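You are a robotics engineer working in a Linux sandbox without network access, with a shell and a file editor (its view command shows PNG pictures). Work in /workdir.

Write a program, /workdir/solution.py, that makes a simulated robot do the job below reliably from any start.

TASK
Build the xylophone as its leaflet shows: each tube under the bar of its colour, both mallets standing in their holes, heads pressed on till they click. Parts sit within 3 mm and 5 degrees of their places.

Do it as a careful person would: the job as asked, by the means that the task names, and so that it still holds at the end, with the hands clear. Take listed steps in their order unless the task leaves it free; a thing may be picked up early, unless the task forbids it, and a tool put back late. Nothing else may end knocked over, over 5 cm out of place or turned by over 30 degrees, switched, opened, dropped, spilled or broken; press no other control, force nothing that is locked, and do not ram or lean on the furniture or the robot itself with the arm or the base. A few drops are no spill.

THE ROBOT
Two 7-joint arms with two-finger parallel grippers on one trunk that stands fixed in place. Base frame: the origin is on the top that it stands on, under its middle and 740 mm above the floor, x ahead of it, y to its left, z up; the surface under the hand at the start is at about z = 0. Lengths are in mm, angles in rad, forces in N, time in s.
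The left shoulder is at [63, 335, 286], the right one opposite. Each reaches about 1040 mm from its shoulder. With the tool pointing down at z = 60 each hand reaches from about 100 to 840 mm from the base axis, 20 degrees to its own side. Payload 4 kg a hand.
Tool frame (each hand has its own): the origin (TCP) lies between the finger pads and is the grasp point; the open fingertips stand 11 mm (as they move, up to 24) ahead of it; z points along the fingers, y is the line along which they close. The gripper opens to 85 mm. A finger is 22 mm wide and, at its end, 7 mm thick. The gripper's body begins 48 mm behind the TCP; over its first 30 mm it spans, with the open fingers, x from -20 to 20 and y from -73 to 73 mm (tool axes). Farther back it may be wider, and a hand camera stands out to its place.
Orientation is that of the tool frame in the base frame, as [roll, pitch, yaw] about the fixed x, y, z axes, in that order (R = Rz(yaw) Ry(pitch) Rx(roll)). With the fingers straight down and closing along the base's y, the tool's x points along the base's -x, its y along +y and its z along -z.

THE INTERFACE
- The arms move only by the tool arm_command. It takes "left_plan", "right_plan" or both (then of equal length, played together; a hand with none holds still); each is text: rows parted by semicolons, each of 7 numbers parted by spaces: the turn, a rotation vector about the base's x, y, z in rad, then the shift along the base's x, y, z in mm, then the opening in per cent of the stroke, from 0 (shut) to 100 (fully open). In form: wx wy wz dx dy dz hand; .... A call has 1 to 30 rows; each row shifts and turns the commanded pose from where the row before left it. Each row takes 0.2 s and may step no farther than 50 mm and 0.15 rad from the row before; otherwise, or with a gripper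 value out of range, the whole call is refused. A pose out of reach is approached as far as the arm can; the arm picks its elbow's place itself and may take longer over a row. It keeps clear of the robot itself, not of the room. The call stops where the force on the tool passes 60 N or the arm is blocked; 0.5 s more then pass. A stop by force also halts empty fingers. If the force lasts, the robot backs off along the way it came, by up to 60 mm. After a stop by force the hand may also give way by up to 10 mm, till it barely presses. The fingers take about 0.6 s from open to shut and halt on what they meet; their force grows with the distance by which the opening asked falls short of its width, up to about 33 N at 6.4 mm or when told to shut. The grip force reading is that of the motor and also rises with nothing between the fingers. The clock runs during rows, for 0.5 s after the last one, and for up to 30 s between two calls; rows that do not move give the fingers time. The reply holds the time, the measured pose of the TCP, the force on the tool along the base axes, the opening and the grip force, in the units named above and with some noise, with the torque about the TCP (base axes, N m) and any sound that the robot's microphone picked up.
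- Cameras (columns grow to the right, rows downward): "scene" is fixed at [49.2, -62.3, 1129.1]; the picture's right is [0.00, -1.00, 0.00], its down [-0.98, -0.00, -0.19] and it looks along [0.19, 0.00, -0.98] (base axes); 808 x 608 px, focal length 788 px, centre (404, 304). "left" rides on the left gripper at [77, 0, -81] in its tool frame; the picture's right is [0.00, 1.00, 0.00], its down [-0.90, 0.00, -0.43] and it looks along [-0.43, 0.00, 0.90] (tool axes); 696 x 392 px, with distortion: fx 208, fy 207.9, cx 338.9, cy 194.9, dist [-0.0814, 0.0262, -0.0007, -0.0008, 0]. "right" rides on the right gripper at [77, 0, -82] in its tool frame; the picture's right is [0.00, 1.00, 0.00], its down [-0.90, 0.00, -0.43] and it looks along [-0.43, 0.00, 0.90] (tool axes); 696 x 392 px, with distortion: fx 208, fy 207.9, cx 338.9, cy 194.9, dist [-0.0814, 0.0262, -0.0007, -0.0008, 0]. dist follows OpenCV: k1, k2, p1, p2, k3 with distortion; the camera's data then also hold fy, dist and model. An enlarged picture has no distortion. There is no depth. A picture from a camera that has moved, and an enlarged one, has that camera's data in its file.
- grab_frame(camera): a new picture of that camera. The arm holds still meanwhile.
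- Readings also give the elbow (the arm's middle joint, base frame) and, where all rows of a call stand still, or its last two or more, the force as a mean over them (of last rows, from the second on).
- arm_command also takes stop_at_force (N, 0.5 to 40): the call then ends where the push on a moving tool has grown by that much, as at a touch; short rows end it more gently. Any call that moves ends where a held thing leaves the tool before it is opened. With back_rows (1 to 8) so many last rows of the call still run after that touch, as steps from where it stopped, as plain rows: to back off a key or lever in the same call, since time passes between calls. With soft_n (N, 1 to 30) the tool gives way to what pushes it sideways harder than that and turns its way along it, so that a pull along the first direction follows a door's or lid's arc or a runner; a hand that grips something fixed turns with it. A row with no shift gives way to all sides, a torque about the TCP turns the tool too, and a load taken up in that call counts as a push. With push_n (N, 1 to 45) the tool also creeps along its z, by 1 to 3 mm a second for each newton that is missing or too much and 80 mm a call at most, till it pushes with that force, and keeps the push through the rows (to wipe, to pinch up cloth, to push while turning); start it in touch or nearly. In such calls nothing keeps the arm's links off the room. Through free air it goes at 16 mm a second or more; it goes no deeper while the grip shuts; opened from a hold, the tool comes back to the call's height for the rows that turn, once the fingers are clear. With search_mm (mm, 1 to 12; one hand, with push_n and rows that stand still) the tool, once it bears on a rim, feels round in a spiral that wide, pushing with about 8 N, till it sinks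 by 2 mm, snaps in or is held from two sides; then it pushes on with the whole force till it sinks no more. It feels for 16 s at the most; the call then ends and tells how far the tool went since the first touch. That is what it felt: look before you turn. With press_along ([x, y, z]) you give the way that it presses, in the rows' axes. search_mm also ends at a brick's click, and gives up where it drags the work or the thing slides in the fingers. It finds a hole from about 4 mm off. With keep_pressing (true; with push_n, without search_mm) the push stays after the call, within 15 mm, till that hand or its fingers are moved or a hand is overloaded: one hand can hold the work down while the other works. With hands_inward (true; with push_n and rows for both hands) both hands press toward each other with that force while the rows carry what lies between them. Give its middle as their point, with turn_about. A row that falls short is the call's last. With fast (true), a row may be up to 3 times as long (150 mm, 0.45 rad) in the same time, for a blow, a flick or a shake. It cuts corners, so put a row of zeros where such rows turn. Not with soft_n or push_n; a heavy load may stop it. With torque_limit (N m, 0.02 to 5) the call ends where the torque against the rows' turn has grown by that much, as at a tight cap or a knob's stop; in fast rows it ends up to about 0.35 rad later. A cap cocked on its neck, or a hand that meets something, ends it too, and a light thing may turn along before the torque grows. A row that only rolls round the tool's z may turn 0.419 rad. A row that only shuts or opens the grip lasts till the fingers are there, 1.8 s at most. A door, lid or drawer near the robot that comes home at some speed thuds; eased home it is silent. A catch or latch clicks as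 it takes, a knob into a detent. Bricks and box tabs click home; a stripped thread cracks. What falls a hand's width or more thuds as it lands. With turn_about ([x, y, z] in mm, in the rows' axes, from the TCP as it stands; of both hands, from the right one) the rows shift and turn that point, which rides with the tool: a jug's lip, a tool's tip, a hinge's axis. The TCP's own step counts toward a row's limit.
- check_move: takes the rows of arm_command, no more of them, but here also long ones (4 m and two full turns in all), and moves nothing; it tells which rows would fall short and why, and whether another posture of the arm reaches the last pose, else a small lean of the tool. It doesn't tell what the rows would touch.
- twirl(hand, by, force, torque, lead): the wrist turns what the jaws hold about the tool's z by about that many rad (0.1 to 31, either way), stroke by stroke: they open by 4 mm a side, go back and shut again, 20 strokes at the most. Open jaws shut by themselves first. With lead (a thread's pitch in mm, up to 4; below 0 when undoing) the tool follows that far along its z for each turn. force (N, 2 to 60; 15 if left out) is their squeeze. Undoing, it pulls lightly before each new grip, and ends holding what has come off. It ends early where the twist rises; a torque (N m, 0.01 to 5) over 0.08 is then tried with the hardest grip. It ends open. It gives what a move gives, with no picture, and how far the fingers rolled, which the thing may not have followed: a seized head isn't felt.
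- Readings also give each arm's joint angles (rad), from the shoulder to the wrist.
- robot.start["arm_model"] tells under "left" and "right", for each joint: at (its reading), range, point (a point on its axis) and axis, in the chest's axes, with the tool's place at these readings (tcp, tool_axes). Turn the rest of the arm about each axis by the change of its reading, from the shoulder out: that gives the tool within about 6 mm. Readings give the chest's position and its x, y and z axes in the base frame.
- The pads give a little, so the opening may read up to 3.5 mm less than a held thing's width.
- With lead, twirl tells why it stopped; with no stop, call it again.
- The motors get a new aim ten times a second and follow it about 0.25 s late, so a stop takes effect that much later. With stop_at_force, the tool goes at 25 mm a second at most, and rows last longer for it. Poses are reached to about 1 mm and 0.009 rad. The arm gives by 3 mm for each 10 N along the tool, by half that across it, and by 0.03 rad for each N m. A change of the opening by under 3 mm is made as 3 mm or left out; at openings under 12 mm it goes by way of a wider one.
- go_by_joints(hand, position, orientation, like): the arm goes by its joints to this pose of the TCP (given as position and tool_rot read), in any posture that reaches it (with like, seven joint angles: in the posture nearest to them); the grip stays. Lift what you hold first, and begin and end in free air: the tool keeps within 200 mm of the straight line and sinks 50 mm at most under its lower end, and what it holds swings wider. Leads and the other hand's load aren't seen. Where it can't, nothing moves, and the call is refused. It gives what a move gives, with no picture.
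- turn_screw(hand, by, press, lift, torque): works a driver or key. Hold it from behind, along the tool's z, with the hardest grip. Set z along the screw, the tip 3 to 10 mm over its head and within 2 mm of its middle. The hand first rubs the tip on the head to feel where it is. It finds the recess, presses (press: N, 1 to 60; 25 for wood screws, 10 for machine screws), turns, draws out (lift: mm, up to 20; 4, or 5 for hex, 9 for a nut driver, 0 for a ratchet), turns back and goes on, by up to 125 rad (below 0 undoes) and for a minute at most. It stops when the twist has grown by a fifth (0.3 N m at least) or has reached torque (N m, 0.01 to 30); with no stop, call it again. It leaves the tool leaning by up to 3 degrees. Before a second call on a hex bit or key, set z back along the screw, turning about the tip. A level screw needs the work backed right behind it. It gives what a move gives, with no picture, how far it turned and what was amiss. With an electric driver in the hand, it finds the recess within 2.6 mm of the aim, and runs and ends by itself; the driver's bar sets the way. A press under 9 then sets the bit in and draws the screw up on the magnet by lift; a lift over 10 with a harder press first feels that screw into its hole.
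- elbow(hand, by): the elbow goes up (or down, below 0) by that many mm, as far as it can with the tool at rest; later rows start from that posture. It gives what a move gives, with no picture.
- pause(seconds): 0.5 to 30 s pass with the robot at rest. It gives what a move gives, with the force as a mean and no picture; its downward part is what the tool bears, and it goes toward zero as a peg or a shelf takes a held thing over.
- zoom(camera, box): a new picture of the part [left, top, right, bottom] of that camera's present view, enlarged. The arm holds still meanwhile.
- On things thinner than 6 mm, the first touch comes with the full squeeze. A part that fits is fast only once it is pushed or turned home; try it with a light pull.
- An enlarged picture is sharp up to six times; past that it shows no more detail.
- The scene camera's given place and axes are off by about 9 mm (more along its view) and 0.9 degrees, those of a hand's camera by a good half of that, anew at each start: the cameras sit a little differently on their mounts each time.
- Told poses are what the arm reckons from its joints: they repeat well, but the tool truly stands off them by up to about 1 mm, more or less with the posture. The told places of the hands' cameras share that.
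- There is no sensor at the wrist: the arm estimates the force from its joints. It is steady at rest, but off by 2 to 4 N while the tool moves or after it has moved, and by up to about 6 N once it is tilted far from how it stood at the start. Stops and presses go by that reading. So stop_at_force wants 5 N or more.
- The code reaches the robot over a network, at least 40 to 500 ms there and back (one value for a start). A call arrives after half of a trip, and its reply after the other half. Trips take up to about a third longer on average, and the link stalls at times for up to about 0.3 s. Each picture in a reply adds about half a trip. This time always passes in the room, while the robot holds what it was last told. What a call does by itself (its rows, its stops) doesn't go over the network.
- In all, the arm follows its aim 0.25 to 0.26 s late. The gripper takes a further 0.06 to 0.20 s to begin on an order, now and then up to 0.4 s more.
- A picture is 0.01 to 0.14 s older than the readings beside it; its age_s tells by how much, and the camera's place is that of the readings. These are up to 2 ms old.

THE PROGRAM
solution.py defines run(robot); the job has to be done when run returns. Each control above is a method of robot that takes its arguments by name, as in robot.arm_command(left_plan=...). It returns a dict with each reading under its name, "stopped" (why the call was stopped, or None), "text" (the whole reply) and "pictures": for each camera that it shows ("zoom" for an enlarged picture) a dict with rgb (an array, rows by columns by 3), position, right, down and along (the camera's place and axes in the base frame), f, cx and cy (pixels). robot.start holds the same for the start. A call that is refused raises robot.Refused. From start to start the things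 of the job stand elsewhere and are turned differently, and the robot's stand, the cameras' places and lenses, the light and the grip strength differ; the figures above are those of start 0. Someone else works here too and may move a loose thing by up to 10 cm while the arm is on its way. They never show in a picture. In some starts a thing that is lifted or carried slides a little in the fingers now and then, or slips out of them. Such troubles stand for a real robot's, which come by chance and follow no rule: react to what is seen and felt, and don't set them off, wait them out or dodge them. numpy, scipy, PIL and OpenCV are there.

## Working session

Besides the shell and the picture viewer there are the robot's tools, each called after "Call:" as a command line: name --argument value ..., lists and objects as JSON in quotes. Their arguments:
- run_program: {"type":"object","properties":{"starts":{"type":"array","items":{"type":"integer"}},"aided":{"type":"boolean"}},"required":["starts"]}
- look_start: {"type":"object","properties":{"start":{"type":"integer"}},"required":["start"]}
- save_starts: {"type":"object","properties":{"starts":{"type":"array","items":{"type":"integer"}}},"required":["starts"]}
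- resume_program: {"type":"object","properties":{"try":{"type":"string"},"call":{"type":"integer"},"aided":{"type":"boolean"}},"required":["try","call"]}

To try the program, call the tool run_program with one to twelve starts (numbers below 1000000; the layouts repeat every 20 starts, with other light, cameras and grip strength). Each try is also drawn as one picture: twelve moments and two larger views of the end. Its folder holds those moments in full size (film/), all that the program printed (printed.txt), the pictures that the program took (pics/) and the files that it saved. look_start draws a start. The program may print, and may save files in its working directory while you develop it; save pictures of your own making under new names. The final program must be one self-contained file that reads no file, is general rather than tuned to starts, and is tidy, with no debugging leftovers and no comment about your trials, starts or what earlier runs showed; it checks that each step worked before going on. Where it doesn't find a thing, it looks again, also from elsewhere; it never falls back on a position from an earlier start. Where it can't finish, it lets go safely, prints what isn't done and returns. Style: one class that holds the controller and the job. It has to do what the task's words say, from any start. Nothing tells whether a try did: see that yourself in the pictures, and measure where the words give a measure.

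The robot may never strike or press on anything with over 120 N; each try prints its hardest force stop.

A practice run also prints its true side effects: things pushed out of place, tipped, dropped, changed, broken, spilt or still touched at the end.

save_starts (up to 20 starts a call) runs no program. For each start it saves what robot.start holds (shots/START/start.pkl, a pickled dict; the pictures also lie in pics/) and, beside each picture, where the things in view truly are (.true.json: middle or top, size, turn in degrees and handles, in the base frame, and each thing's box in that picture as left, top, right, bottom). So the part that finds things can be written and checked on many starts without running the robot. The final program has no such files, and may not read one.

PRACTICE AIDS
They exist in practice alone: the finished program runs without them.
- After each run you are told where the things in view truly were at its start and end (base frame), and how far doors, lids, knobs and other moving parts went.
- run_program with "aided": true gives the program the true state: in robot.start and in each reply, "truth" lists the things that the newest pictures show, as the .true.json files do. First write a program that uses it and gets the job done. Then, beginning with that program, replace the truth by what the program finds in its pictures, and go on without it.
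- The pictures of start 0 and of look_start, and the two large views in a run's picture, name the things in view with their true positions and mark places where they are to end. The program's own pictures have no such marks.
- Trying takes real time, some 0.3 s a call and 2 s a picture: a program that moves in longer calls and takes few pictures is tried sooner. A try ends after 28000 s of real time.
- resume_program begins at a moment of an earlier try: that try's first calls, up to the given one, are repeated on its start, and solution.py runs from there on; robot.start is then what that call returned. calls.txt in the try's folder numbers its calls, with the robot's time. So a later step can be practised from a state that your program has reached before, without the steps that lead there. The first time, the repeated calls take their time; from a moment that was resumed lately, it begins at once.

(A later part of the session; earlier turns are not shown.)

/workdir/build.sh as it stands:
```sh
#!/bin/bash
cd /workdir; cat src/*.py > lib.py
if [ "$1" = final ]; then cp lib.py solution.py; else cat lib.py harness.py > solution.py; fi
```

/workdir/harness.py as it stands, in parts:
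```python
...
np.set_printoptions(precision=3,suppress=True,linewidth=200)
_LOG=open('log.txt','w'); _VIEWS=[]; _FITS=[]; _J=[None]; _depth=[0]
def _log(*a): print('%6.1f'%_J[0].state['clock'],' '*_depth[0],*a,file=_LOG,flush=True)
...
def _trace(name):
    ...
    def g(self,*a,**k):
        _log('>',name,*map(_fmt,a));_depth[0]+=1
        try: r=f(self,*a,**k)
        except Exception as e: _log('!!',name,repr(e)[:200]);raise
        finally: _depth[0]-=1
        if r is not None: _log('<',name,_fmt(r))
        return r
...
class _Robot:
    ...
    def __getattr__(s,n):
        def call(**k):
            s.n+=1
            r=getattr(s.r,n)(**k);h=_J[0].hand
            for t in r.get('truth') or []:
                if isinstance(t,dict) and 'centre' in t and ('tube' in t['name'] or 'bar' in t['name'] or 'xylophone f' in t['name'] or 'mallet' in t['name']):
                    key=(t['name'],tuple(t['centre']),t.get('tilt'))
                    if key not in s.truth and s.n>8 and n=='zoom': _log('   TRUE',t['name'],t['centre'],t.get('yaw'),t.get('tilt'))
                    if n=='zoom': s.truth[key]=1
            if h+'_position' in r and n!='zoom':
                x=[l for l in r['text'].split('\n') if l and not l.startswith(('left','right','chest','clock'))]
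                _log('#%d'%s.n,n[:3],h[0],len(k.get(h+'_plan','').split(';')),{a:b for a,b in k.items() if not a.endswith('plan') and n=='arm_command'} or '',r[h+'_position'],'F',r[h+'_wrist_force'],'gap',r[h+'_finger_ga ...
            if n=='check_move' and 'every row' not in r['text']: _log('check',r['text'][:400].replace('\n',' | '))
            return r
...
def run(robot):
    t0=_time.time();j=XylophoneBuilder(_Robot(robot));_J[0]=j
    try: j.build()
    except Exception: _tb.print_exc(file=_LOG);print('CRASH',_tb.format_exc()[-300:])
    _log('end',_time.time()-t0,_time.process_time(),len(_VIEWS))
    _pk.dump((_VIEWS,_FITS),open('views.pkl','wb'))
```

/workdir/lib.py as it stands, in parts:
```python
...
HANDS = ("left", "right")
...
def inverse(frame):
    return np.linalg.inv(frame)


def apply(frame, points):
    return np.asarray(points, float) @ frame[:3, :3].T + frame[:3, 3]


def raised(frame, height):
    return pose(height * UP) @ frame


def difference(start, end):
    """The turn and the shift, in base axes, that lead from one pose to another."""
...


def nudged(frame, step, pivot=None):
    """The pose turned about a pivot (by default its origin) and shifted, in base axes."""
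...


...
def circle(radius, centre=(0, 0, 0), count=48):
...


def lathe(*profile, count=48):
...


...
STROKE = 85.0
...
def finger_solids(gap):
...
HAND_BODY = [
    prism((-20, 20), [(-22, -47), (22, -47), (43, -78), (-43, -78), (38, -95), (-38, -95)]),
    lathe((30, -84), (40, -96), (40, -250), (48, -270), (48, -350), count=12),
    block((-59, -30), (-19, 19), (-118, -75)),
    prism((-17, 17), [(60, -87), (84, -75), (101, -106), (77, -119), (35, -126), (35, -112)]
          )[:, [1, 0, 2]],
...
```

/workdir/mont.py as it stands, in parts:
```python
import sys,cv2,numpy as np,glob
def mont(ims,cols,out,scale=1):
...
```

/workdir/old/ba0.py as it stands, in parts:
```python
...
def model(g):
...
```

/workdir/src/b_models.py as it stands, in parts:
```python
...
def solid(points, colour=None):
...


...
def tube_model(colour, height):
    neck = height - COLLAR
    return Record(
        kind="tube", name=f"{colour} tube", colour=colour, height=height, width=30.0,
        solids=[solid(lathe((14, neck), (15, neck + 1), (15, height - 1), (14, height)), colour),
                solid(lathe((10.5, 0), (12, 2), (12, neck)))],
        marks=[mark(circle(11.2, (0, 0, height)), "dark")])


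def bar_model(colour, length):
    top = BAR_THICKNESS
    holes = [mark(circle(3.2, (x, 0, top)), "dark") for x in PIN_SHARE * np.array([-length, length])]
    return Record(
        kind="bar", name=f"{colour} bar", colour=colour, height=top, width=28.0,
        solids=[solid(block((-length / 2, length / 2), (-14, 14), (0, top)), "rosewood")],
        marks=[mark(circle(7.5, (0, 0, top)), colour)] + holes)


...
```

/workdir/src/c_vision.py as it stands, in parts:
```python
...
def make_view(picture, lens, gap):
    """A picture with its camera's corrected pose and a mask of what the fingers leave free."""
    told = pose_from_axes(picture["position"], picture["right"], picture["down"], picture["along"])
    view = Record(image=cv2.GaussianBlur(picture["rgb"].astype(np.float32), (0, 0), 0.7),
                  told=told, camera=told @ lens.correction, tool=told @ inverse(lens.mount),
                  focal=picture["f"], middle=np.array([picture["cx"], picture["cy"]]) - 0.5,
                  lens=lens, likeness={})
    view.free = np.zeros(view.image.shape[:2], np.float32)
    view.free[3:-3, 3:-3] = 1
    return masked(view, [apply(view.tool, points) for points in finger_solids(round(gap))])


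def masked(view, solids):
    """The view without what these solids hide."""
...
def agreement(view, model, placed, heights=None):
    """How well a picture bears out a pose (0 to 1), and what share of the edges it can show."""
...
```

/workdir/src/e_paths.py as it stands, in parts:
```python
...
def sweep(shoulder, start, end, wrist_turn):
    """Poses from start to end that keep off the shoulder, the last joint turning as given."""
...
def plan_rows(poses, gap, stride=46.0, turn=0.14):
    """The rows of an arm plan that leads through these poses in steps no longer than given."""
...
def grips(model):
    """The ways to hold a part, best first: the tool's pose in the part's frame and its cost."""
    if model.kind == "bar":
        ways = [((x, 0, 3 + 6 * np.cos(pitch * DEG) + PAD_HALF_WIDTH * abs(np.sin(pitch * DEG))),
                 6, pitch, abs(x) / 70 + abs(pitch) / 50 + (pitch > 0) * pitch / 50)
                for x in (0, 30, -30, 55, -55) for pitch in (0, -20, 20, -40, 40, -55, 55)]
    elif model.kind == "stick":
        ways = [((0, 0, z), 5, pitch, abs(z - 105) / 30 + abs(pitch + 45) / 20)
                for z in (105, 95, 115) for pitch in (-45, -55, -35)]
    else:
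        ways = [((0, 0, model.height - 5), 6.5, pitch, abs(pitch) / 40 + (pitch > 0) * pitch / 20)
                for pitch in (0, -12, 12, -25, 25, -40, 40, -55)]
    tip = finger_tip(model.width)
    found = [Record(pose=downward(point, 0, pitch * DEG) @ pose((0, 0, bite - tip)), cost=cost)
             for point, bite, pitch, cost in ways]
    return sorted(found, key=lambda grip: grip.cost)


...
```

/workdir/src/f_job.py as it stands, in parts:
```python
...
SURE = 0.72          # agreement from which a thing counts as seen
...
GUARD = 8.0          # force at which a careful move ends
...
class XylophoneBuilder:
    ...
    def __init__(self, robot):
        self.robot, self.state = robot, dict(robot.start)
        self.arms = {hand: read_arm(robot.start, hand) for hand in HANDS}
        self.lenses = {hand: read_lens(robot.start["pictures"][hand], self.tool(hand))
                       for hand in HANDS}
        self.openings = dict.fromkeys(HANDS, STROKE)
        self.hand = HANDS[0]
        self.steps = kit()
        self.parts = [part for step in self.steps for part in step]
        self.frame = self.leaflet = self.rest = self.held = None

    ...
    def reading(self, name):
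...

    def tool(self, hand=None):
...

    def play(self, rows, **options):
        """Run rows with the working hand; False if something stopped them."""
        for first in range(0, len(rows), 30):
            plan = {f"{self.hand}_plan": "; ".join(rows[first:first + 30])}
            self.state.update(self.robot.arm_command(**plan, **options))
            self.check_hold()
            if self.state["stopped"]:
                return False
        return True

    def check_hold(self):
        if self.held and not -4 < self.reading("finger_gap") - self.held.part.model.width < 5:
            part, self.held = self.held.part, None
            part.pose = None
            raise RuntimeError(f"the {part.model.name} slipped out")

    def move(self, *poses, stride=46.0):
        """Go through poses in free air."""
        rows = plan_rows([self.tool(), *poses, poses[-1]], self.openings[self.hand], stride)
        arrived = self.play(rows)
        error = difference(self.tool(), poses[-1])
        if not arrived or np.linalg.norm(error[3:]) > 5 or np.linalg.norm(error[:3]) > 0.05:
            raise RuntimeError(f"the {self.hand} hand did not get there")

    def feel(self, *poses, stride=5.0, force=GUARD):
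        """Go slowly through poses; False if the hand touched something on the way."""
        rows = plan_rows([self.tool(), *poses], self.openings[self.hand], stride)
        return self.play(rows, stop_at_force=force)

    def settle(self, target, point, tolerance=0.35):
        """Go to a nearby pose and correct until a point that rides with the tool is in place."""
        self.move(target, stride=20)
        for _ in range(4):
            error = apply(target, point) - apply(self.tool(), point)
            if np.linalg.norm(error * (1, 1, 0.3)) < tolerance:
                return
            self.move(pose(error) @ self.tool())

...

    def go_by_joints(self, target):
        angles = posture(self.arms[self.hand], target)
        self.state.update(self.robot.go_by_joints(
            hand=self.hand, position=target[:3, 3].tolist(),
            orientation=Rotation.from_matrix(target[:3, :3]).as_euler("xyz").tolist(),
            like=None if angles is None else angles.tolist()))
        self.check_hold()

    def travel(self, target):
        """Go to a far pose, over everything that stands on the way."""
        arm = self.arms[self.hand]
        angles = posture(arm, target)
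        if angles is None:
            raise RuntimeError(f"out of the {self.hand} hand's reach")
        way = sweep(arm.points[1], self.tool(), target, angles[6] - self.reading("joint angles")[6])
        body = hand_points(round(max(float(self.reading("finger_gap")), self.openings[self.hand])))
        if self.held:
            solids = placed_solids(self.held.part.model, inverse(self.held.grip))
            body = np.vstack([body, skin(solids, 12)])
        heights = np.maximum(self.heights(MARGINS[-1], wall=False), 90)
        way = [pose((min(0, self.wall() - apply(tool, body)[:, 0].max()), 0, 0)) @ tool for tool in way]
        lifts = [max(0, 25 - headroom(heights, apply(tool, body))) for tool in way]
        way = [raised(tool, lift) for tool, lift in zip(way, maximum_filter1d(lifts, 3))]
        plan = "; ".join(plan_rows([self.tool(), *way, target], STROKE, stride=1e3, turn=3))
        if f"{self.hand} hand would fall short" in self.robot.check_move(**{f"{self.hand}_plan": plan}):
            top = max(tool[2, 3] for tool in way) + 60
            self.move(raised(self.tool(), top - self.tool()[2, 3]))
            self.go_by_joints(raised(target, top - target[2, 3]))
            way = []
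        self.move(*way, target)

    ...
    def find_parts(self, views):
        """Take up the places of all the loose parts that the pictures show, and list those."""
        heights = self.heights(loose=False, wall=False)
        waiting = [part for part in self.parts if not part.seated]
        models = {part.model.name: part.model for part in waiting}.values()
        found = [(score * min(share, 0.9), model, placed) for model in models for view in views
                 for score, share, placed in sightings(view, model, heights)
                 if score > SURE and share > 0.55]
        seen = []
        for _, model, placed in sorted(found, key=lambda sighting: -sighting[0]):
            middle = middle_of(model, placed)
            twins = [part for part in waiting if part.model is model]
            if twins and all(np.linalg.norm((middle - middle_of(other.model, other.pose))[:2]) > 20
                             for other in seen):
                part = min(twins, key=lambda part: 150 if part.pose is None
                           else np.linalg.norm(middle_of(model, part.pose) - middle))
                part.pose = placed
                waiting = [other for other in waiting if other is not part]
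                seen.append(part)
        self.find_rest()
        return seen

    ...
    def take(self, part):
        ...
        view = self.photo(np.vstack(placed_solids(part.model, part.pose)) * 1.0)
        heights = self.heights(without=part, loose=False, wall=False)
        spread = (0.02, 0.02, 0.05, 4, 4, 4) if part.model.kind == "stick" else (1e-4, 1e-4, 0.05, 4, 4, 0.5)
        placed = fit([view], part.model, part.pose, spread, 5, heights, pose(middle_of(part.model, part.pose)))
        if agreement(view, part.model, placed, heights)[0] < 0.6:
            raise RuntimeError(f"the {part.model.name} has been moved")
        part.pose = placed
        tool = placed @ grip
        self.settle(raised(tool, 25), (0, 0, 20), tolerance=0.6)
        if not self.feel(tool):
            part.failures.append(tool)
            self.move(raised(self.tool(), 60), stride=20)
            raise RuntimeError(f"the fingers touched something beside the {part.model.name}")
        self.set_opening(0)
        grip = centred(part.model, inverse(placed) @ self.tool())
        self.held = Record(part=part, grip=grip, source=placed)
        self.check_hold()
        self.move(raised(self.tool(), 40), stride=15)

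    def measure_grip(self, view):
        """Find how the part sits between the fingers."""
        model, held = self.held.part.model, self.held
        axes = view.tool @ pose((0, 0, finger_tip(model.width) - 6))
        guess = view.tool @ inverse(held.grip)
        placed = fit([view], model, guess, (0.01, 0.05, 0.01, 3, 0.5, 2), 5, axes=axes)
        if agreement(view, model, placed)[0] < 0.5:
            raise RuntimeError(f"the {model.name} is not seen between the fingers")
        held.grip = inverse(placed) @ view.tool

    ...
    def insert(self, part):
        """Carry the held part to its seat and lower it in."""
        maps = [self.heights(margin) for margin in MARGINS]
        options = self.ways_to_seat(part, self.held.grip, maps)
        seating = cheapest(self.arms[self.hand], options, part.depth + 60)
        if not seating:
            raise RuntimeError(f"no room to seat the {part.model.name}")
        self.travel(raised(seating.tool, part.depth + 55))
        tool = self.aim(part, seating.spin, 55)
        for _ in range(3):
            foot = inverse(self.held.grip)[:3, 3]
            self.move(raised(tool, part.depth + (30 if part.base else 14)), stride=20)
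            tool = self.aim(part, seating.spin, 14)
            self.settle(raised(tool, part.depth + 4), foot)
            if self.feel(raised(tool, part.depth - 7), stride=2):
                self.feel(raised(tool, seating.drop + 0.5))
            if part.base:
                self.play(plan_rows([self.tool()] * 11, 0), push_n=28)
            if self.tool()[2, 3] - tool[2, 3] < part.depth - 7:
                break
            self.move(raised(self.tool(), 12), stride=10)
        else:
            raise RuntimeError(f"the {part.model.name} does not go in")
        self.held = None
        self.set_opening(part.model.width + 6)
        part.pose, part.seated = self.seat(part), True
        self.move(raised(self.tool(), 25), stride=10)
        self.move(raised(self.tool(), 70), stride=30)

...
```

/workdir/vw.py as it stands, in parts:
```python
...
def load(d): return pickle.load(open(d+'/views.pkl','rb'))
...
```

```bash
cd /workdir && python - <<'EOF'
import re
def sub(f,a,b,n=1):
    s=open(f).read();assert a in s,(f,a);open(f,'w').write(s.replace(a,b) if n==0 else s.replace(a,b,n))
J='src/f_job.py'
sub(J,'''        self.openings = dict.fromkeys(HANDS, STROKE)
''','''        self.aims = {hand: self.tool(hand) for hand in HANDS}
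        self.openings = dict.fromkeys(HANDS, STROKE)
''')
s=open(J).read()
a=s.index('    def play(self');b=s.index('    def check_hold')
s=s[:a]+'''    def play(self, poses, stride=46.0, **options):
        """Lead the working hand through poses; False if something stopped it."""
        rows = plan_rows([self.aims[self.hand], *poses], self.openings[self.hand], stride)
        for first in range(0, len(rows), 30):
            plan = {f"{self.hand}_plan": "; ".join(rows[first:first + 30])}
            self.state.update(self.robot.arm_command(**plan, **options))
            self.aims[self.hand] = self.tool()
            self.check_hold()
            if self.state["stopped"]:
                return False
        lag = difference(poses[-1], self.tool())
        if "push_n" not in options:
            self.aims[self.hand] = nudged(poses[-1], lag * (0.3 if np.linalg.norm(lag[3:]) < 6 else 1))
        return np.linalg.norm(lag[3:]) < (2.5 if options else 6) and np.linalg.norm(lag[:3]) < 0.05

'''+s[b:]
a=s.index('    def move(self');b=s.index('    def go_by_joints')
s=s[:a]+'''    def move(self, *poses, stride=46.0):
        """Go through poses in free air."""
        if not self.play([*poses, poses[-1]], stride):
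            raise RuntimeError(f"the {self.hand} hand did not get there")

    def feel(self, *poses, stride=5.0, force=GUARD):
        """Go slowly through poses; False if the hand touched something on the way."""
        return self.play(poses, stride, stop_at_force=force)

    def settle(self, target, point, tolerance=0.7):
        """Go to a nearby pose and correct until a point that rides with the tool is in place."""
        for _ in range(4):
            self.move(target, stride=20)
            if np.linalg.norm((apply(target, point) - apply(self.tool(), point))[:2]) < tolerance:
                return

    def set_opening(self, gap):
        self.openings[self.hand] = gap
        self.play([self.aims[self.hand]])

'''+s[b:]
s=s.replace('''            like=None if angles is None else angles.tolist()))
''','''            like=None if angles is None else angles.tolist()))
        self.aims[self.hand] = target
''')
s=s.replace('''        way = sweep(arm.points[1], self.tool(), target, angles[6] - self.reading("joint angles")[6])
''','''        wrist_turn = (self.reading("joint angles")[6] - angles[6]) * arm.axes[0, 2]
        way = sweep(arm.points[1], self.tool(), target, wrist_turn)
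''')
s=s.replace("if score > SURE and share > 0.55]",'if score > SURE and share > (0.85 if model.kind == "stick" else 0.55)]')
s=s.replace("self.settle(raised(tool, 25), (0, 0, 20), tolerance=0.6)","self.settle(raised(tool, 25), (0, 0, 20), tolerance=1.0)")
s=s.replace("self.held = Record(part=part, grip=grip, source=placed)","self.held = Record(part=part, grip=grip, first=grip, source=placed)")
s=s.replace("guess = view.tool @ inverse(held.grip)","guess = view.tool @ inverse(held.first)")
s=s.replace("if agreement(view, model, placed)[0] < 0.5:","if agreement(view, model, placed)[0] < 0.35:")
s=s.replace("self.play(plan_rows([self.tool()] * 11, 0), push_n=28)","self.play([self.aims[self.hand]] * 15, push_n=28)")
open(J,'w').write(s)
M='src/b_models.py'
sub(M,'solid(lathe((10.5, 0), (12, 2), (12, neck)))]','solid(lathe((10.5, 0), (12, 2), (12, neck)), colour)]')
sub(M,'(x, 0, top)), "dark") for','(x, 0, top))) for')
sub('src/c_vision.py','''    return masked(view, [apply(view.tool, points) for points in finger_solids(round(gap))])''','''    return masked(view, [apply(view.tool, points) for points in finger_solids(round(gap)) + HAND_BODY[:1]])''')
P='src/e_paths.py'
sub(P,'(0, 30, -30, 55, -55) for','(0, 30, -30, 55, -55, 72, -72) for')
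sub(P,'for pitch in (-45, -55, -35)]','for pitch in (-45, -55, -35, -65, -75, -90)]')
H='harness.py'
sub(H,"r['stopped'] or '',' | '.join(x)[:300])","'q',*['%.1f'%a for a in r[h+'_joint angles']],' | '.join(x).replace(\"the force on the tool changed by as much as was asked; the commanded pose now lies on the row's line, as far along as the tool got\",'')[:300])")
sub(H,"        _log('>',name,*map(_fmt,a));_depth[0]+=1\n","        _log('>',name,*map(_fmt,a));_depth[0]+=1\n        if name in('plan','insert'): _SNAPS.append(_pk.dumps({k:v for k,v in vars(self).items() if k not in('robot','state')}|{'clock':self.state['clock'],'state':{k:v for k,v in self.state.items() if k not in('pictures','truth')},'arg':a}))\n")
sub(H,"_VIEWS=[];","_VIEWS=[]; _SNAPS=[];")
sub(H,"    _pk.dump((_VIEWS,_FITS),open('views.pkl','wb'))","    _pk.dump((_VIEWS,_FITS),open('views.pkl','wb'));_pk.dump(_SNAPS,open('snaps.pkl','wb'))")
EOF
./build.sh && python t5.py 1 2 3 10 13 19
```

```text
1 rt r1.0 d4; ot r2.6 t25 d9; yt r1.0 d4; gt r1.7 d9; bt l2.3 d15; rb l0.1; ob l5.3 t20 d6; yb l2.3 d6; gb l2.7 d6; bb l2.3 d6; bs r1.5; bs r1.0; wh r0.5; wh l0.6 13
2 rt l0.6 d4; ot l0.5 d4; yt l1.1 d4; gt l2.0 d9; bt l1.8 d15; rb l0.4 t20; ob l2.4 d6; yb l2.3 d6; gb l2.3 d6; bb l2.3 d6; bs r1.5; bs r1.0; wh r0.4 t12; wh NONE 11
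3 rt r1.3 t12 d4; ot r1.8 t12 d4; yt r1.3 t12 d4; gt r2.9 t25 d15; bt r1.9 d15; rb r0.4 t20; ob l5.1 t20 d6; yb r3.0 d6; gb r2.4 d6; bb r2.3 d6; bs r2.8; bs r2.9; wh r0.0; wh r0.3 13
10 rt r1.0 d4; ot r0.5 d4; yt r1.0 d4; gt r1.6 d9; bt r2.1 d15; rb l1.4; ob r5.8 t40 d6; yb r2.5 d6; gb r2.7 d6; bb l2.8 d6; bs r1.6; bs r1.1; wh r0.2; wh r0.1 10
13 rt l0.9 d4; ot l0.5 d4; yt l1.0 d4; gt l1.6 d9; bt r2.4 d15; rb l0.5; ob r2.8 d6; yb l2.9 d6; gb l2.7 t20 d6; bb l2.5 d6; bs r2.8; bs r2.3; wh r0.6 t25; wh r0.5 9
19 rt l0.5 d4; ot l0.5 d4; yt l1.1 d4; gt l1.9 d9; bt l1.8 d15; rb l0.5; ob NONE; yb l2.6 d6; gb r2.9 d6; bb l2.8 d6; bs r2.2; bs r1.6; wh r0.0; wh r0.7 t25 8
```

Call:
run_program --starts '[120,124,126,127]' --aided true

```text
start 120: the program ran to its end; ended at 559 s after 390 calls; force stops 0; side effects: xylo stick0 is still touched; picture: runs/011_start120/film.png
truly, at the start (base frame, mm): red resonator tube middle [317.0, -357.0, 37.0], turned -146.0 degrees; red-dot bar middle [351.0, 202.0, 6.0], turned -90.0 degrees; orange resonator tube middle [182.0, -164.0, 33.0], turned 13.0 degrees; orange-dot bar middle [404.0, 72.0, 6.0], turned -80.0 degrees; yellow resonator tube middle [278.0, -203.0, 29.0], turned 1.0 degrees; yellow-dot bar middle [501.0, 320.0, 6.0], turned -74.0 degrees; green resonator tube middle [205.0, -76.0, 24.0], turned -167.0 degrees; green-dot bar middle [342.0, 150.0, 6.0], turned -95.0 degrees; blue resonator tube middle [480.0, -178.0, 21.0], turned 116.0 degrees; blue-dot bar middle [398.0, 249.0, 6.0], turned -89.0 degrees; mallet stick middle [371.0, -416.0, 19.0], turned -93.0 degrees; mallet stick middle [368.0, -464.0, 19.0], turned -94.0 degrees; mallet head middle [413.0, -296.0, 12.0],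 turned -75.0 degrees; mallet head middle [488.0, -480.0, 12.0], turned -35.0 degrees; stick rest middle [370.0, -440.0, 10.0], turned -94.0 degrees; xylophone leaflet middle [615.0, -120.0, 133.0], turned -91.0 degrees
truly, at the end (base frame, mm): red resonator tube middle [379.0, -4.0, 51.0], turned -100.0 degrees; red-dot bar middle [379.0, -4.0, 100.0], turned 90.0 degrees; orange resonator tube middle [378.0, -47.0, 55.0], turned 28.0 degrees; orange-dot bar middle [379.0, -47.0, 100.0], turned -90.0 degrees; yellow resonator tube middle [278.0, -203.0, 29.0], turned 1.0 degrees; yellow-dot bar middle [378.0, -89.0, 100.0], turned -89.0 degrees; green resonator tube middle [379.0, -131.0, 64.0], turned 167.0 degrees; green-dot bar middle [377.0, -131.0, 100.0], turned -91.0 degrees; blue resonator tube middle [378.0, -172.0, 67.0], turned 144.0 degrees; blue-dot bar middle [378.0, -173.0, 100.0], turned -91.0 degrees; mallet stick middle [414.0, -222.0, 173.0], turned 130.0 degrees; mallet stick middle [368.0, -465.0, 19.0], turned -93.0 degrees; mallet head middle [413.0, -296.0, 12.0], turned -75.0 degrees; mallet head middle [488.0, -480.0, 12.0], turned -35.0 degrees; xylophone frame middle [378.0, -110.0, 57.0], turned -90.0 degrees; xylophone leaflet middle [615.0, -120.0, 133.0], turned -91.0 degrees
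truly, parts that move: brown pizza-style box right front ear turns from 90 (shut) to 0 (open) degrees: -0 at the start, -0 to -0 on the way, -0 at the end; brown pizza-style box inner wall turns from 90 (shut) to 0 (open) degrees: -0 at the start, -0 to -0 on the way, -0 at the end; brown pizza-style box left front ear turns from 90 (shut) to 0 (open) degrees: -0 at the start, -0 to -0 on the way, -0 at the end
the yellow tube is not where it was
the yellow tube is not where it was
the yellow tube is not where it was
the mallet stick does not go in

start 124: the program ran to its end; ended at 253 s after 168 calls; force stops 0; side effects: xylo tube blue is still touched; picture: runs/011_start124/film.png
truly, at the start (base frame, mm): red resonator tube middle [432.0, -223.0, 37.0], turned 6.0 degrees; red-dot bar middle [357.0, 345.0, 6.0], turned -93.0 degrees; orange resonator tube middle [358.0, -236.0, 33.0], turned 99.0 degrees; orange-dot bar middle [82.0, 120.0, 6.0], turned 112.0 degrees; yellow resonator tube middle [223.0, 101.0, 29.0], turned 71.0 degrees; yellow-dot bar middle [478.0, 469.0, 6.0], turned -84.0 degrees; green resonator tube middle [368.0, -154.0, 24.0], turned -15.0 degrees; green-dot bar middle [255.0, 239.0, 6.0], turned 116.0 degrees; blue resonator tube middle [129.0, 19.0, 21.0], turned -148.0 degrees; blue-dot bar middle [268.0, 432.0, 6.0], turned -64.0 degrees; mallet stick middle [411.0, -297.0, 19.0], turned -96.0 degrees; mallet stick middle [406.0, -346.0, 19.0], turned -96.0 degrees; mallet head middle [186.0, -115.0, 12.0], turned -112.0 degrees; mallet head middle [235.0, -148.0, 12.0], turned -107.0 degrees; xylophone leaflet middle [570.0, 51.0, 133.0], turned -89.0 degrees; xylophone frame middle [328.0, 40.0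, 57.0], turned -90.0 degrees
truly, at the end (base frame, mm): red resonator tube middle [329.0, 146.0, 51.0], turned 48.0 degrees; red-dot bar middle [357.0, 345.0, 6.0], turned -93.0 degrees; orange resonator tube middle [328.0, 103.0, 55.0], turned 136.0 degrees; orange-dot bar middle [82.0, 120.0, 6.0], turned 112.0 degrees; yellow resonator tube middle [329.0, 61.0, 59.0], turned 114.0 degrees; yellow-dot bar middle [478.0, 469.0, 6.0], turned -84.0 degrees; green resonator tube middle [328.0, 20.0, 64.0], turned 17.0 degrees; green-dot bar middle [255.0, 239.0, 6.0], turned 116.0 degrees; blue resonator tube middle [330.0, -22.0, 109.0], turned 166.0 degrees; blue-dot bar middle [268.0, 432.0, 6.0], turned -64.0 degrees; mallet stick middle [411.0, -297.0, 19.0], turned -96.0 degrees; mallet stick middle [406.0, -346.0, 19.0], turned -96.0 degrees; mallet head middle [186.0, -115.0, 12.0], turned -112.0 degrees; mallet head middle [235.0, -148.0, 12.0], turned -107.0 degrees; xylophone frame middle [328.0, 40.0, 57.0], turned -90.0 degrees; xylophone leaflet middle [570.0, 51.0, 133.0], turned -89.0 degrees
truly, parts that move: brown pizza-style box right side turns from 90 (shut) to 0 (open) degrees: 0 at the start, 0 to 0 on the way, 0 at the end; brown pizza-style box left side turns from 90 (shut) to 0 (open) degrees: 0 at the start, 0 to 0 on the way, 0 at the end; brown pizza-style box left front ear turns from 90 (shut) to 0 (open) degrees: -0 at the start, -0 to -0 on the way, -0 at the end; brown pizza-style box front wall turns from 90 (shut) to 0 (open) degrees: -0 at the start, -0 to -0 on the way, -0 at the end
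the blue tube does not go in

start 126: the program ran to its end; ended at 489 s after 345 calls; force stops 0; side effects: xylo stick0 is still touched; picture: runs/011_start126/film.png
truly, at the start (base frame, mm): red resonator tube middle [372.0, -349.0, 37.0], turned 121.0 degrees; red-dot bar middle [410.0, 192.0, 6.0], turned -92.0 degrees; orange resonator tube middle [407.0, -296.0, 33.0], turned 99.0 degrees; orange-dot bar middle [411.0, 83.0, 6.0], turned -89.0 degrees; yellow resonator tube middle [272.0, -74.0, 29.0], turned 39.0 degrees; yellow-dot bar middle [406.0, 304.0, 6.0], turned -87.0 degrees; green resonator tube middle [207.0, -166.0, 24.0], turned 46.0 degrees; green-dot bar middle [367.0, 137.0, 6.0], turned -86.0 degrees; blue resonator tube middle [487.0, 6.0, 21.0], turned -142.0 degrees; blue-dot bar middle [379.0, 249.0, 6.0], turned -85.0 degrees; mallet stick middle [433.0, -431.0, 19.0], turned -83.0 degrees; mallet stick middle [439.0, -479.0, 19.0], turned -83.0 degrees; mallet head middle [538.0, -366.0, 12.0], turned 46.0 degrees; mallet head middle [324.0, -508.0, 12.0], turned -94.0 degrees; xylophone leaflet middle [632.0, -110.0, 133.0], turned -90.0 degrees; xylophone frame middle [378.0, -110.0, 57.0], turned -90.0 degrees
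truly, at the end (base frame, mm): red resonator tube middle [379.0, -4.0, 51.0], turned 165.0 degrees; red-dot bar middle [379.0, -5.0, 100.0], turned -90.0 degrees; orange resonator tube middle [378.0, -47.0, 55.0], turned -10.0 degrees; orange-dot bar middle [379.0, -47.0, 100.0], turned -90.0 degrees; yellow resonator tube middle [379.0, -89.0, 59.0], turned 68.0 degrees; yellow-dot bar middle [379.0, -89.0, 100.0], turned -90.0 degrees; green resonator tube middle [379.0, -131.0, 64.0], turned 59.0 degrees; green-dot bar middle [379.0, -131.0, 100.0], turned -89.0 degrees; blue resonator tube middle [378.0, -172.0, 67.0], turned -130.0 degrees; blue-dot bar middle [379.0, -172.0, 100.0], turned -90.0 degrees; mallet stick middle [346.0, -220.0, 217.0], turned 175.0 degrees; mallet stick middle [410.0, -225.0, 116.0], turned 139.0 degrees; mallet head middle [538.0, -366.0, 12.0], turned 46.0 degrees; mallet head middle [324.0, -508.0, 12.0], turned -94.0 degrees; xylophone frame middle [378.0, -110.0, 57.0], turned -90.0 degrees; xylophone leaflet middle [632.0, -110.0, 133.0], turned -90.0 degrees
truly, parts that move: brown pizza-style box right front ear turns from 90 (shut) to 0 (open) degrees: -0 at the start, -0 to -0 on the way, -0 at the end; brown pizza-style box inner wall turns from 90 (shut) to 0 (open) degrees: -0 at the start, -0 to -0 on the way, -0 at the end; brown pizza-style box left front ear turns from 90 (shut) to 0 (open) degrees: -0 at the start, -0 to -0 on the way, -0 at the end
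the blue tube is not where it was
the frame has been moved

start 127: the program ran to its end; ended at 587 s after 351 calls; force stops 0; side effects: xylo stick1 is still touched; picture: runs/011_start127/film.png
truly, at the start (base frame, mm): red resonator tube middle [376.0, -258.0, 37.0], turned -170.0 degrees; red-dot bar middle [438.0, 239.0, 6.0], turned -90.0 degrees; orange resonator tube middle [193.0, -420.0, 33.0], turned -157.0 degrees; orange-dot bar middle [151.0, -65.0, 6.0], turned 127.0 degrees; yellow resonator tube middle [142.0, -205.0, 29.0], turned 12.0 degrees; yellow-dot bar middle [450.0, 364.0, 6.0], turned -92.0 degrees; green resonator tube middle [300.0, -272.0, 24.0], turned 161.0 degrees; green-dot bar middle [258.0, 127.0, 6.0], turned -73.0 degrees; blue resonator tube middle [576.0, -337.0, 21.0], turned 102.0 degrees; blue-dot bar middle [237.0, 261.0, 6.0], turned -90.0 degrees; mallet stick middle [339.0, -373.0, 19.0], turned -76.0 degrees; mallet stick middle [350.0, -420.0, 19.0], turned -77.0 degrees; mallet head middle [212.0, -192.0, 12.0], turned 59.0 degrees; mallet head middle [221.0, -291.0, 12.0], turned -43.0 degrees; xylophone leaflet middle [535.0, -77.0, 133.0], turned -84.0 degrees; stick rest middle [344.0, -396.0, 10.0], turned -76.0 degrees
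truly, at the end (base frame, mm): red resonator tube middle [327.0, 45.0, 51.0], turned -136.0 degrees; red-dot bar middle [329.0, 44.0, 100.0], turned -90.0 degrees; orange resonator tube middle [328.0, 3.0, 55.0], turned -40.0 degrees; orange-dot bar middle [329.0, 4.0, 100.0], turned -90.0 degrees; yellow resonator tube middle [328.0, -39.0, 59.0], turned 26.0 degrees; yellow-dot bar middle [328.0, -39.0, 100.0], turned -89.0 degrees; green resonator tube middle [328.0, -80.0, 64.0], turned 167.0 degrees; green-dot bar middle [329.0, -81.0, 100.0], turned -91.0 degrees; blue resonator tube middle [328.0, -122.0, 67.0], turned -162.0 degrees; blue-dot bar middle [329.0, -123.0, 100.0], turned -90.0 degrees; mallet stick middle [337.0, -374.0, 19.0], turned -76.0 degrees; mallet stick middle [365.0, -172.0, 173.0], turned 104.0 degrees; mallet head middle [212.0, -192.0, 12.0], turned 59.0 degrees; mallet head middle [221.0, -291.0, 12.0], turned -43.0 degrees; xylophone frame middle [328.0, -60.0, 57.0], turned -90.0 degrees; xylophone leaflet middle [535.0, -77.0, 133.0], turned -84.0 degrees
truly, parts that move: brown pizza-style box front wall turns from 90 (shut) to 0 (open) degrees: -0 at the start, -0 to -0 on the way, -0 at the end; brown pizza-style box wall top turns from 90 (shut) to 0 (open) degrees: -0 at the start, -0 to -0 on the way, -0 at the end; brown pizza-style box left front ear turns from 90 (shut) to 0 (open) degrees: -0 at the start, -0 to -0 on the way, -0 at the end; brown pizza-style box inner wall turns from 90 (shut) to 0 (open) degrees: -0 at the start, -0 to -0 on the way, -0 at the end
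the blue bar slipped out
the mallet stick does not go in
```

```bash
cd /workdir && cat > lg.sh <<'EOF'
#!/bin/bash
# lg.sh run_dir pattern lines
awk -v p="$2" '$0~p{f=1} f' runs/*$1/log.txt | grep -v "> feel\|< feel\|> settle\|> find_parts\|> plan\|> take\|> install\|!! install\|!! take" | sed 's/  */ /g; s/, / /g' | cut -c1-${4:-200} | head -${3:-50}
EOF
chmod +x lg.sh; ./lg.sh 011_start120 "insert mallet stick" 32; python vw.py 011_start120 -6 -5 -4 -3 -2 -1
```

```text
 529.4 > insert mallet stick
 529.4 > travel <422.4 -217.8 240.5|30 44>
 529.4 #369 arm r 30 [415.4 -261.4 222.7] F [2.1 -0.8 -0.3] gap 6.8 q 0.0 0.8 -0.5 1.3 0.3 1.9 -0.8 
 536.2 #370 arm r 10 [422.2 -217.3 240.5] F [1.9 0.7 2.1] gap 6.8 q 0.1 0.9 -0.7 1.1 0.4 2.0 -0.2 
 538.8 TRUE mallet stick [413.0 -223.0 218.0] 130.0 1
 538.8 TRUE mallet stick [368.0 -465.0 19.0] -93.0 90
 538.8 fit measure_grip stick view88 at [ 408. -226.8 129.8] d [-0.014 0.015 -0. ] [-1.9 -1.7 -0.4] agree 0.79 0.63
 538.8 fit follow_frame frame view88 at [ 376.7 -109.4 -0.5] d [-0. -0. -0.003] [ 0.1 1.1 -0. ] agree 0.89 0.04
 538.8 #372 arm r 4 [422.4 -217.0 199.8] F [1.9 1.0 1.6] gap 6.8 q 0.1 0.9 -0.7 1.2 0.4 1.9 -0.2 
 540.4 TRUE mallet stick [414.0 -222.0 177.0] 130.0 1
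 540.4 fit measure_grip stick view89 at [ 407.9 -225.6 90.2] d [-0.019 0.027 0. ] [-4. -2.8 0.9] agree 0.70 0.64
 540.4 fit follow_frame frame view89 at [ 377.1 -109.6 -0.5] d [-0. -0. -0.002] [ 0.4 -0.2 -0. ] agree 0.90 0.05
 540.4 #374 arm r 2 [423.1 -216.3 188.9] F [1.9 1.6 3.3] gap 6.8 q 0.1 1.0 -0.7 1.2 0.4 1.9 -0.2 
 541.6 #375 arm r 2 [423.1 -216.2 189.1] F [2.0 1.6 3.3] gap 6.8 q 0.1 1.0 -0.7 1.2 0.4 1.9 -0.2 
 542.6 #376 arm r 2 [423.0 -216.4 189.1] F [1.5 0.8 3.5] gap 6.8 q 0.1 0.9 -0.7 1.2 0.4 1.9 -0.2 
 543.6 #377 arm r 6 {'stop_at_force': 8.0} [423.5 -215.7 184.4] F [1.2 0.1 2.3] gap 6.8 q 0.1 1.0 -0.7 1.2 0.4 1.9 -0.2 stopped in row 6 (right hand): 
 545.4 #378 arm r 3 [423.3 -215.8 196.3] F [2.2 0.8 0.3] gap 6.8 q 0.1 0.9 -0.7 1.2 0.4 1.9 -0.2 
 546.6 #379 arm r 2 [423.6 -217.4 199.2] F [1.9 0.7 -1.4] gap 6.8 q 0.1 0.9 -0.7 1.2 0.4 1.9 -0.2 
 547.6 TRUE mallet stick [415.0 -222.0 176.0] 130.0 2
 547.6 fit measure_grip stick view90 at [ 414.4 -222.3 88.1] d [ 0.005 -0.009 -0. ] [ 0.2 -0.2 -0.5] agree 0.67 0.66
 547.6 fit follow_frame frame view90 at [ 376.6 -109.2 -0.5] d [-0. -0. -0.002] [-0.5 0.4 -0. ] agree 0.94 0.04
 547.6 #381 arm r 2 [422.3 -216.6 190.2] F [1.1 1.4 0.9] gap 6.8 q 0.1 1.0 -0.7 1.2 0.4 1.9 -0.2 
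 548.8 #382 arm r 6 {'stop_at_force': 8.0} [422.6 -217.0 183.7] F [0.8 1.9 1.8] gap 6.8 q 0.1 1.0 -0.7 1.2 0.4 1.9 -0.2 stopped in row 6 (right hand): 
 550.8 #383 arm r 3 [422.3 -216.7 195.7] F [0.2 -0.4 1.0] gap 6.8 q 0.1 1.0 -0.7 1.2 0.4 2.0 -0.2 
 551.9 #384 arm r 2 [422.2 -215.2 200.4] F [-0.4 0.9 0.6] gap 6.8 q 0.1 1.0 -0.7 1.2 0.4 2.0 -0.2 
 552.9 TRUE mallet stick [413.0 -221.0 177.0] 131.0 1
 552.9 fit measure_grip stick view91 at [ 408.5 -223.3 89.7] d [ 0.003 -0.001 -0. ] [-0.5 -0.2 -0.7] agree 0.67 0.65
 552.9 fit follow_frame frame view91 at [ 377.3 -109.3 -0.5] d [0. 0. 0.002] [ 0.7 -0.1 0. ] agree 0.97 0.05
 552.9 #386 arm r 2 [422.8 -215.8 190.2] F [2.5 1.1 1.4] gap 6.8 q 0.1 1.0 -0.7 1.2 0.4 1.9 -0.2 
 554.1 #387 arm r 2 [422.8 -215.9 190.5] F [2.5 0.7 1.9] gap 6.8 q 0.1 1.0 -0.7 1.2 0.4 1.9 -0.2 
 555.1 #388 arm r 2 [423.4 -216.6 190.1] F [1.4 1.0 1.5] gap 6.8 q 0.1 1.0 -0.7 1.2 0.4 1.9 -0.2 
 556.1 #389 arm r 6 {'stop_at_force': 8.0} [423.4 -216.5 184.0] F [1.8 -0.5 3.1] gap 6.8 q 0.1 1.0 -0.7 1.2 0.4 1.9 -0.2 stopped in row 6 (right hand): 
```

View /workdir/v/a.jpg

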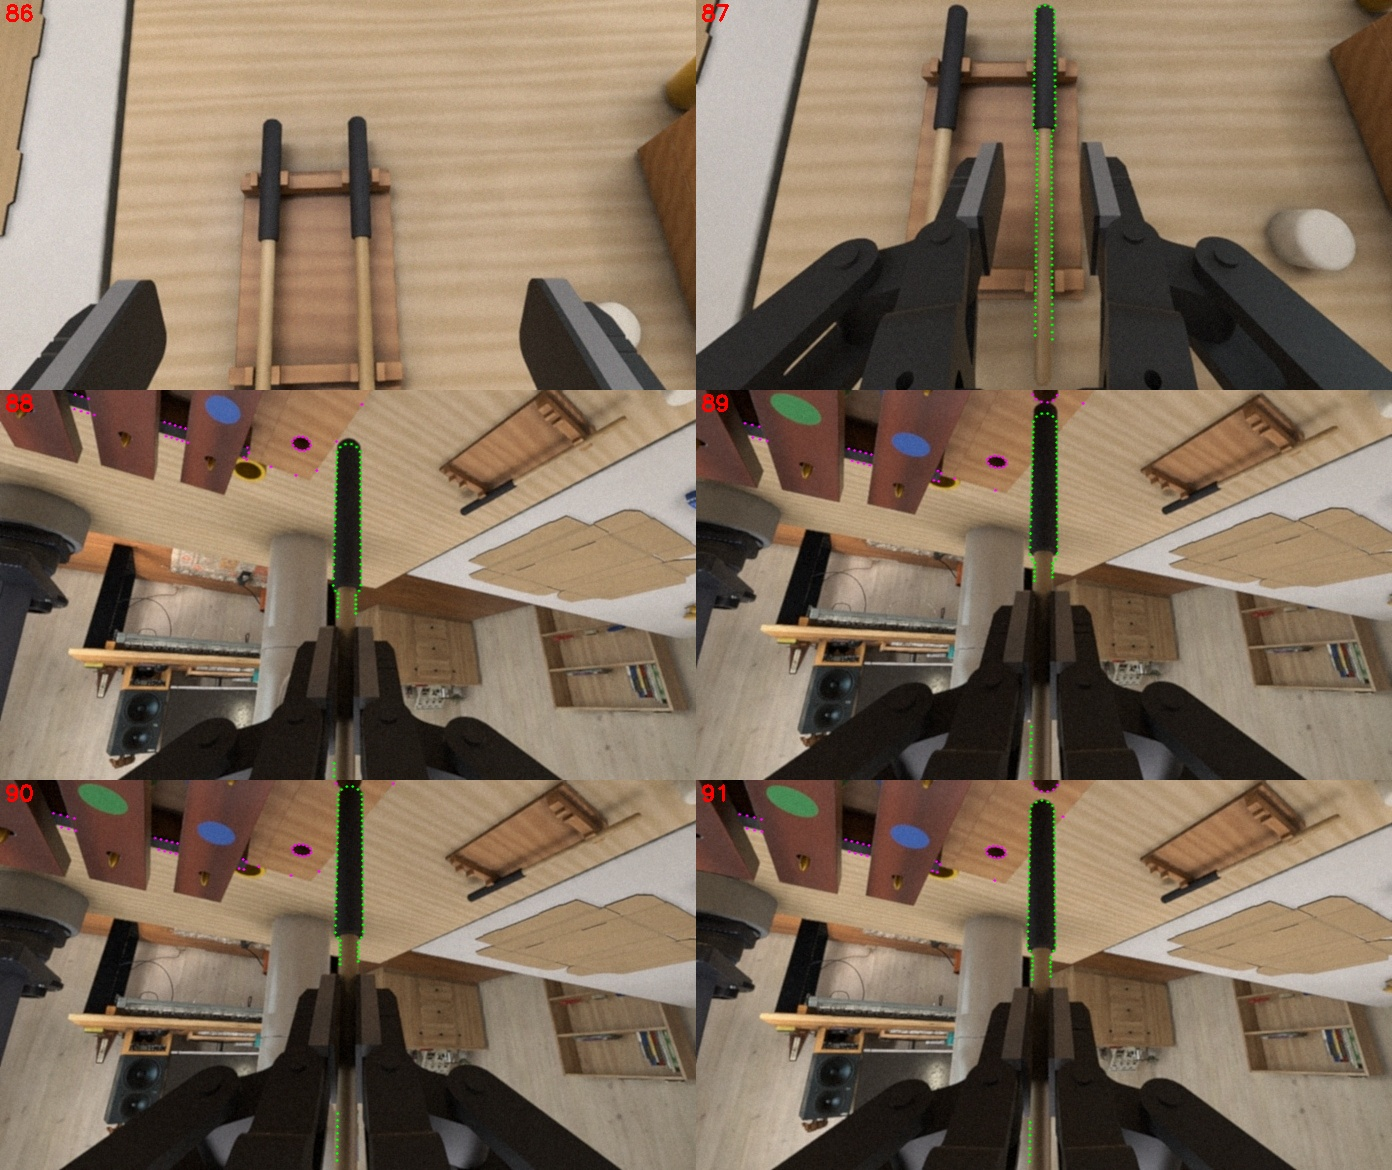

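```bash
cd /workdir && ./lg.sh 011_start120 "install yellow tube" 6; ./lg.sh 011_start126 "install blue tube" 6; ./lg.sh 011_start124 "insert blue tube" 16;  ./lg.sh 011_start127 "insert blue bar" 18
```

```text
 172.4 < plan {hand=left take={tool=<277.0 -202.5 70.0|-15 0> gap=50.00 cost=0.07} seating={tool=<377.4 -89.6 100.3|-59 0> drop=4 cost=0.98} cost=1.05}
 172.4 > travel <277.0 -202.5 190.0|-15 0>
 172.4 #104 arm l 13 [276.8 -202.7 189.6] F [-0.4 0.9 0.6] gap 85.1 q 1.0 0.7 -0.3 1.2 0.2 1.3 -1.0 
 177.3 < find_parts []
 177.3 > survey
 177.3 #106 arm l 1 [276.9 -202.6 190.0] F [-0.4 0.9 0.6] gap 85.1 q 1.0 0.7 -0.3 1.2 0.2 1.3 -1.0 
 222.4 < plan {hand=left take={tool=<487.7 7.2 54.2|-14 0> gap=50.00 cost=0.01} seating={tool=<378.3 -172.4 99.8|-30 0> drop=15 cost=1.83} cost=1.84}
 222.4 > travel <487.7 7.2 174.2|-14 0>
 222.4 #146 arm l 13 [488.2 7.3 173.4] F [-0.6 1.1 -1.7] gap 85.3 q 0.5 0.7 -0.2 1.4 0.1 1.1 -0.5 
 227.0 < find_parts [orange bar]
 227.0 > survey
 227.0 #148 arm l 1 [488.2 7.1 173.5] F [-0.5 1.1 -1.7] gap 85.3 q 0.5 0.7 -0.2 1.4 0.1 1.1 -0.5 
 231.5 > insert blue tube
 231.5 > travel <328.6 -22.9 184.5|30 0>
 231.5 #151 arm r 10 [328.8 -22.9 184.4] F [-1.0 0.7 2.9] gap 28.8 q 0.1 0.7 -1.2 1.8 0.7 1.2 -1.0 
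 234.4 TRUE blue resonator tube [329.0 -23.0 153.0] 166.0 0
 234.4 fit measure_grip tube view36 at [328.9 -23.2 130.2] d [ 0.007 -0.009 0. ] [-0.9 0. -0.1] agree 0.81 0.75
 234.4 fit follow_frame frame view36 at [328.4 39.8 -0.6] d [-0. -0. -0.001] [-0.1 -0.2 -0.2] agree 0.94 0.30
 234.4 #153 arm r 4 [329.1 -22.7 143.4] F [1.7 -1.2 1.9] gap 28.8 q 0.1 0.7 -1.1 1.8 0.8 1.1 -1.0 
 236.2 TRUE blue resonator tube [329.0 -23.0 112.0] 166.0 1
 236.2 fit measure_grip tube view37 at [327.1 -24.3 88.4] d [-0.006 0.009 0. ] [-2.3 -0.9 -0.9] agree 0.73 0.79
 236.2 fit follow_frame frame view37 at [328.3 40. -0.2] d [0. 0. 0.003] [-0.1 0.2 0.4] agree 0.92 0.24
 236.2 #155 arm r 2 [330.0 -21.5 134.3] F [-0.2 1.0 1.8] gap 28.8 q 0.1 0.7 -1.1 1.9 0.8 1.0 -1.1 
 237.5 #156 arm r 2 [330.9 -22.3 134.6] F [-1.2 0.8 2.0] gap 28.8 q 0.1 0.7 -1.1 1.9 0.8 1.0 -1.1 
 238.5 #157 arm r 6 {'stop_at_force': 8.0} [330.9 -22.0 128.2] F [-0.5 -0.4 3.1] gap 28.8 q 0.2 0.8 -1.1 1.9 0.8 1.0 -1.1 stopped in row 6 (right hand): 
 240.6 #158 arm r 3 [330.6 -22.5 140.0] F [0.6 0.1 1.5] gap 28.8 q 0.1 0.7 -1.1 1.9 0.8 1.0 -1.1 
 241.8 #159 arm r 2 [330.2 -22.4 144.8] F [0.1 0.3 -0.9] gap 28.8 q 0.1 0.7 -1.1 1.9 0.8 1.1 -1.1 
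 242.9 TRUE blue resonator tube [330.0 -22.0 113.0] 166.0 1
 519.9 > insert blue bar
 519.9 > travel <334.1 -124.1 196.2|0 19>
 519.9 #310 arm l 13 [334.0 -124.5 196.1] F [0.5 1.1 -3.6] gap 28.1 q 0.7 0.8 -0.3 1.1 -0.1 1.5 -1.0 
 523.5 TRUE blue-dot bar [328.0 -124.0 174.0] -90.0 0
 523.5 fit measure_grip bar view71 at [ 326.8 -125.6 167.7] d [0. 0.014 0.003] [-1.3 0.2 0.4] agree 0.89 0.81
 523.5 fit follow_frame frame view71 at [327.4 -61.3 -0.6] d [-0. 0. 0.001] [-0.3 -0.2 0.3] agree 0.81 0.09
 523.5 #312 arm l 4 [334.9 -124.2 155.3] F [0.3 0.3 -2.8] gap 28.1 q 0.7 0.8 -0.3 1.2 -0.0 1.3 -0.9 
 525.7 TRUE blue-dot bar [329.0 -124.0 133.0] -90.0 1
 525.7 fit measure_grip bar view72 at [ 328.6 -125.5 126.5] d [-0.001 0.001 0.005] [-0.9 0.2 0.4] agree 0.94 0.84
 525.7 fit follow_frame frame view72 at [327.5 -61.5 -0.4] d [-0. 0. -0.001] [ 0.1 -0.1 0.2] agree 0.95 0.10
 525.7 #314 arm l 2 [334.6 -124.9 144.7] F [0.9 -0.3 -2.2] gap 28.1 q 0.7 0.8 -0.3 1.2 -0.1 1.3 -0.9 
 527.5 #315 arm l 6 {'stop_at_force': 8.0} [335.2 -124.1 134.0] F [-0.2 -0.3 -1.4] gap 28.1 q 0.7 0.9 -0.3 1.2 -0.1 1.3 -0.9 
 529.4 #316 arm l 2 {'stop_at_force': 8.0} [335.2 -124.2 129.0] F [1.3 3.5 -1.7] gap 28.1 q 0.7 0.9 -0.3 1.2 -0.1 1.3 -0.9 
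 530.6 #317 arm l 1 [334.7 -124.7 129.0] F [0.5 -0.6 -2.3] gap 34.0 q 0.7 0.9 -0.3 1.2 -0.1 1.3 -0.9 
 531.8 #318 arm l 4 [334.6 -124.9 153.8] F [0.0 0.7 -2.8] gap 34.0 q 0.7 0.8 -0.3 1.2 -0.1 1.4 -0.9 
 533.5 #319 arm l 4 [334.4 -124.6 224.6] F [0.1 0.1 -1.7] gap 34.0 q 0.7 0.8 -0.3 1.1 -0.1 1.5 -1.0 
 535.0 > check_seat blue bar
 535.0 TRUE blue-dot bar [329.0 -123.0 100.0] -90.0 0
```

```bash
cd /workdir && grep -B6 -A2 "slipped" runs/011_start127/log.txt | sed 's/  */ /g; s/, / /g' | cut -c1-190 | head -12; python - <<'EOF'
import pickle,cv2,numpy as np
from mont import mont
ims=[]
for r,c in (('011_start120',177.3),('011_start126',227.0),('011_start124',234.4),('011_start124',236.2)):
    V,F=pickle.load(open(f'runs/{r}/views.pkl','rb'))
    i=int(np.argmin([abs(v['clock']-c) for v in V]));im=cv2.imdecode(V[i]['jpg'],1);print(r,i)
    for f in F:
        if f[0]==i:
            for p in f[6]: cv2.circle(im,tuple(np.round(p*16).astype(int)),10,(0,255,0),-1,cv2.LINE_AA,4)
    ims.append(im)
mont(ims,2,'v/a.jpg')
EOF
```

```text
 454.3 > settle <237.1 260.7 51.3|0 0> [0,0,20]
 454.3 #266 arm r 2 [237.8 260.7 51.0] F [-1.5 -0.2 -1.0] gap 48.4 q 1.0 1.0 -0.6 1.1 0.5 1.1 -1.6 
 455.9 > feel <237.1 260.7 26.3|0 0>
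 455.9 #267 arm r 5 {'stop_at_force': 8.0} [236.7 260.6 25.6] F [-0.2 0.9 -0.2] gap 48.4 q 1.0 1.1 -0.5 1.1 0.6 1.1 -1.6 
 457.7 < feel True
 457.7 #268 arm r 1 [236.9 260.7 26.0] F [-0.2 0.9 -0.2] gap 0.0 q 1.0 1.1 -0.5 1.1 0.6 1.1 -1.6 
 459.1 !! take RuntimeError('the blue bar slipped out')
 459.1 !! install RuntimeError('the blue bar slipped out')
 459.1 > survey
 459.1 #269 arm r 1 [236.9 260.7 25.9] F [-0.3 0.9 -0.2] gap 85.2 q 1.0 1.1 -0.5 1.1 0.6 1.1 -1.6 
011_start120 24
011_start126 34
011_start124 36
011_start124 37
```

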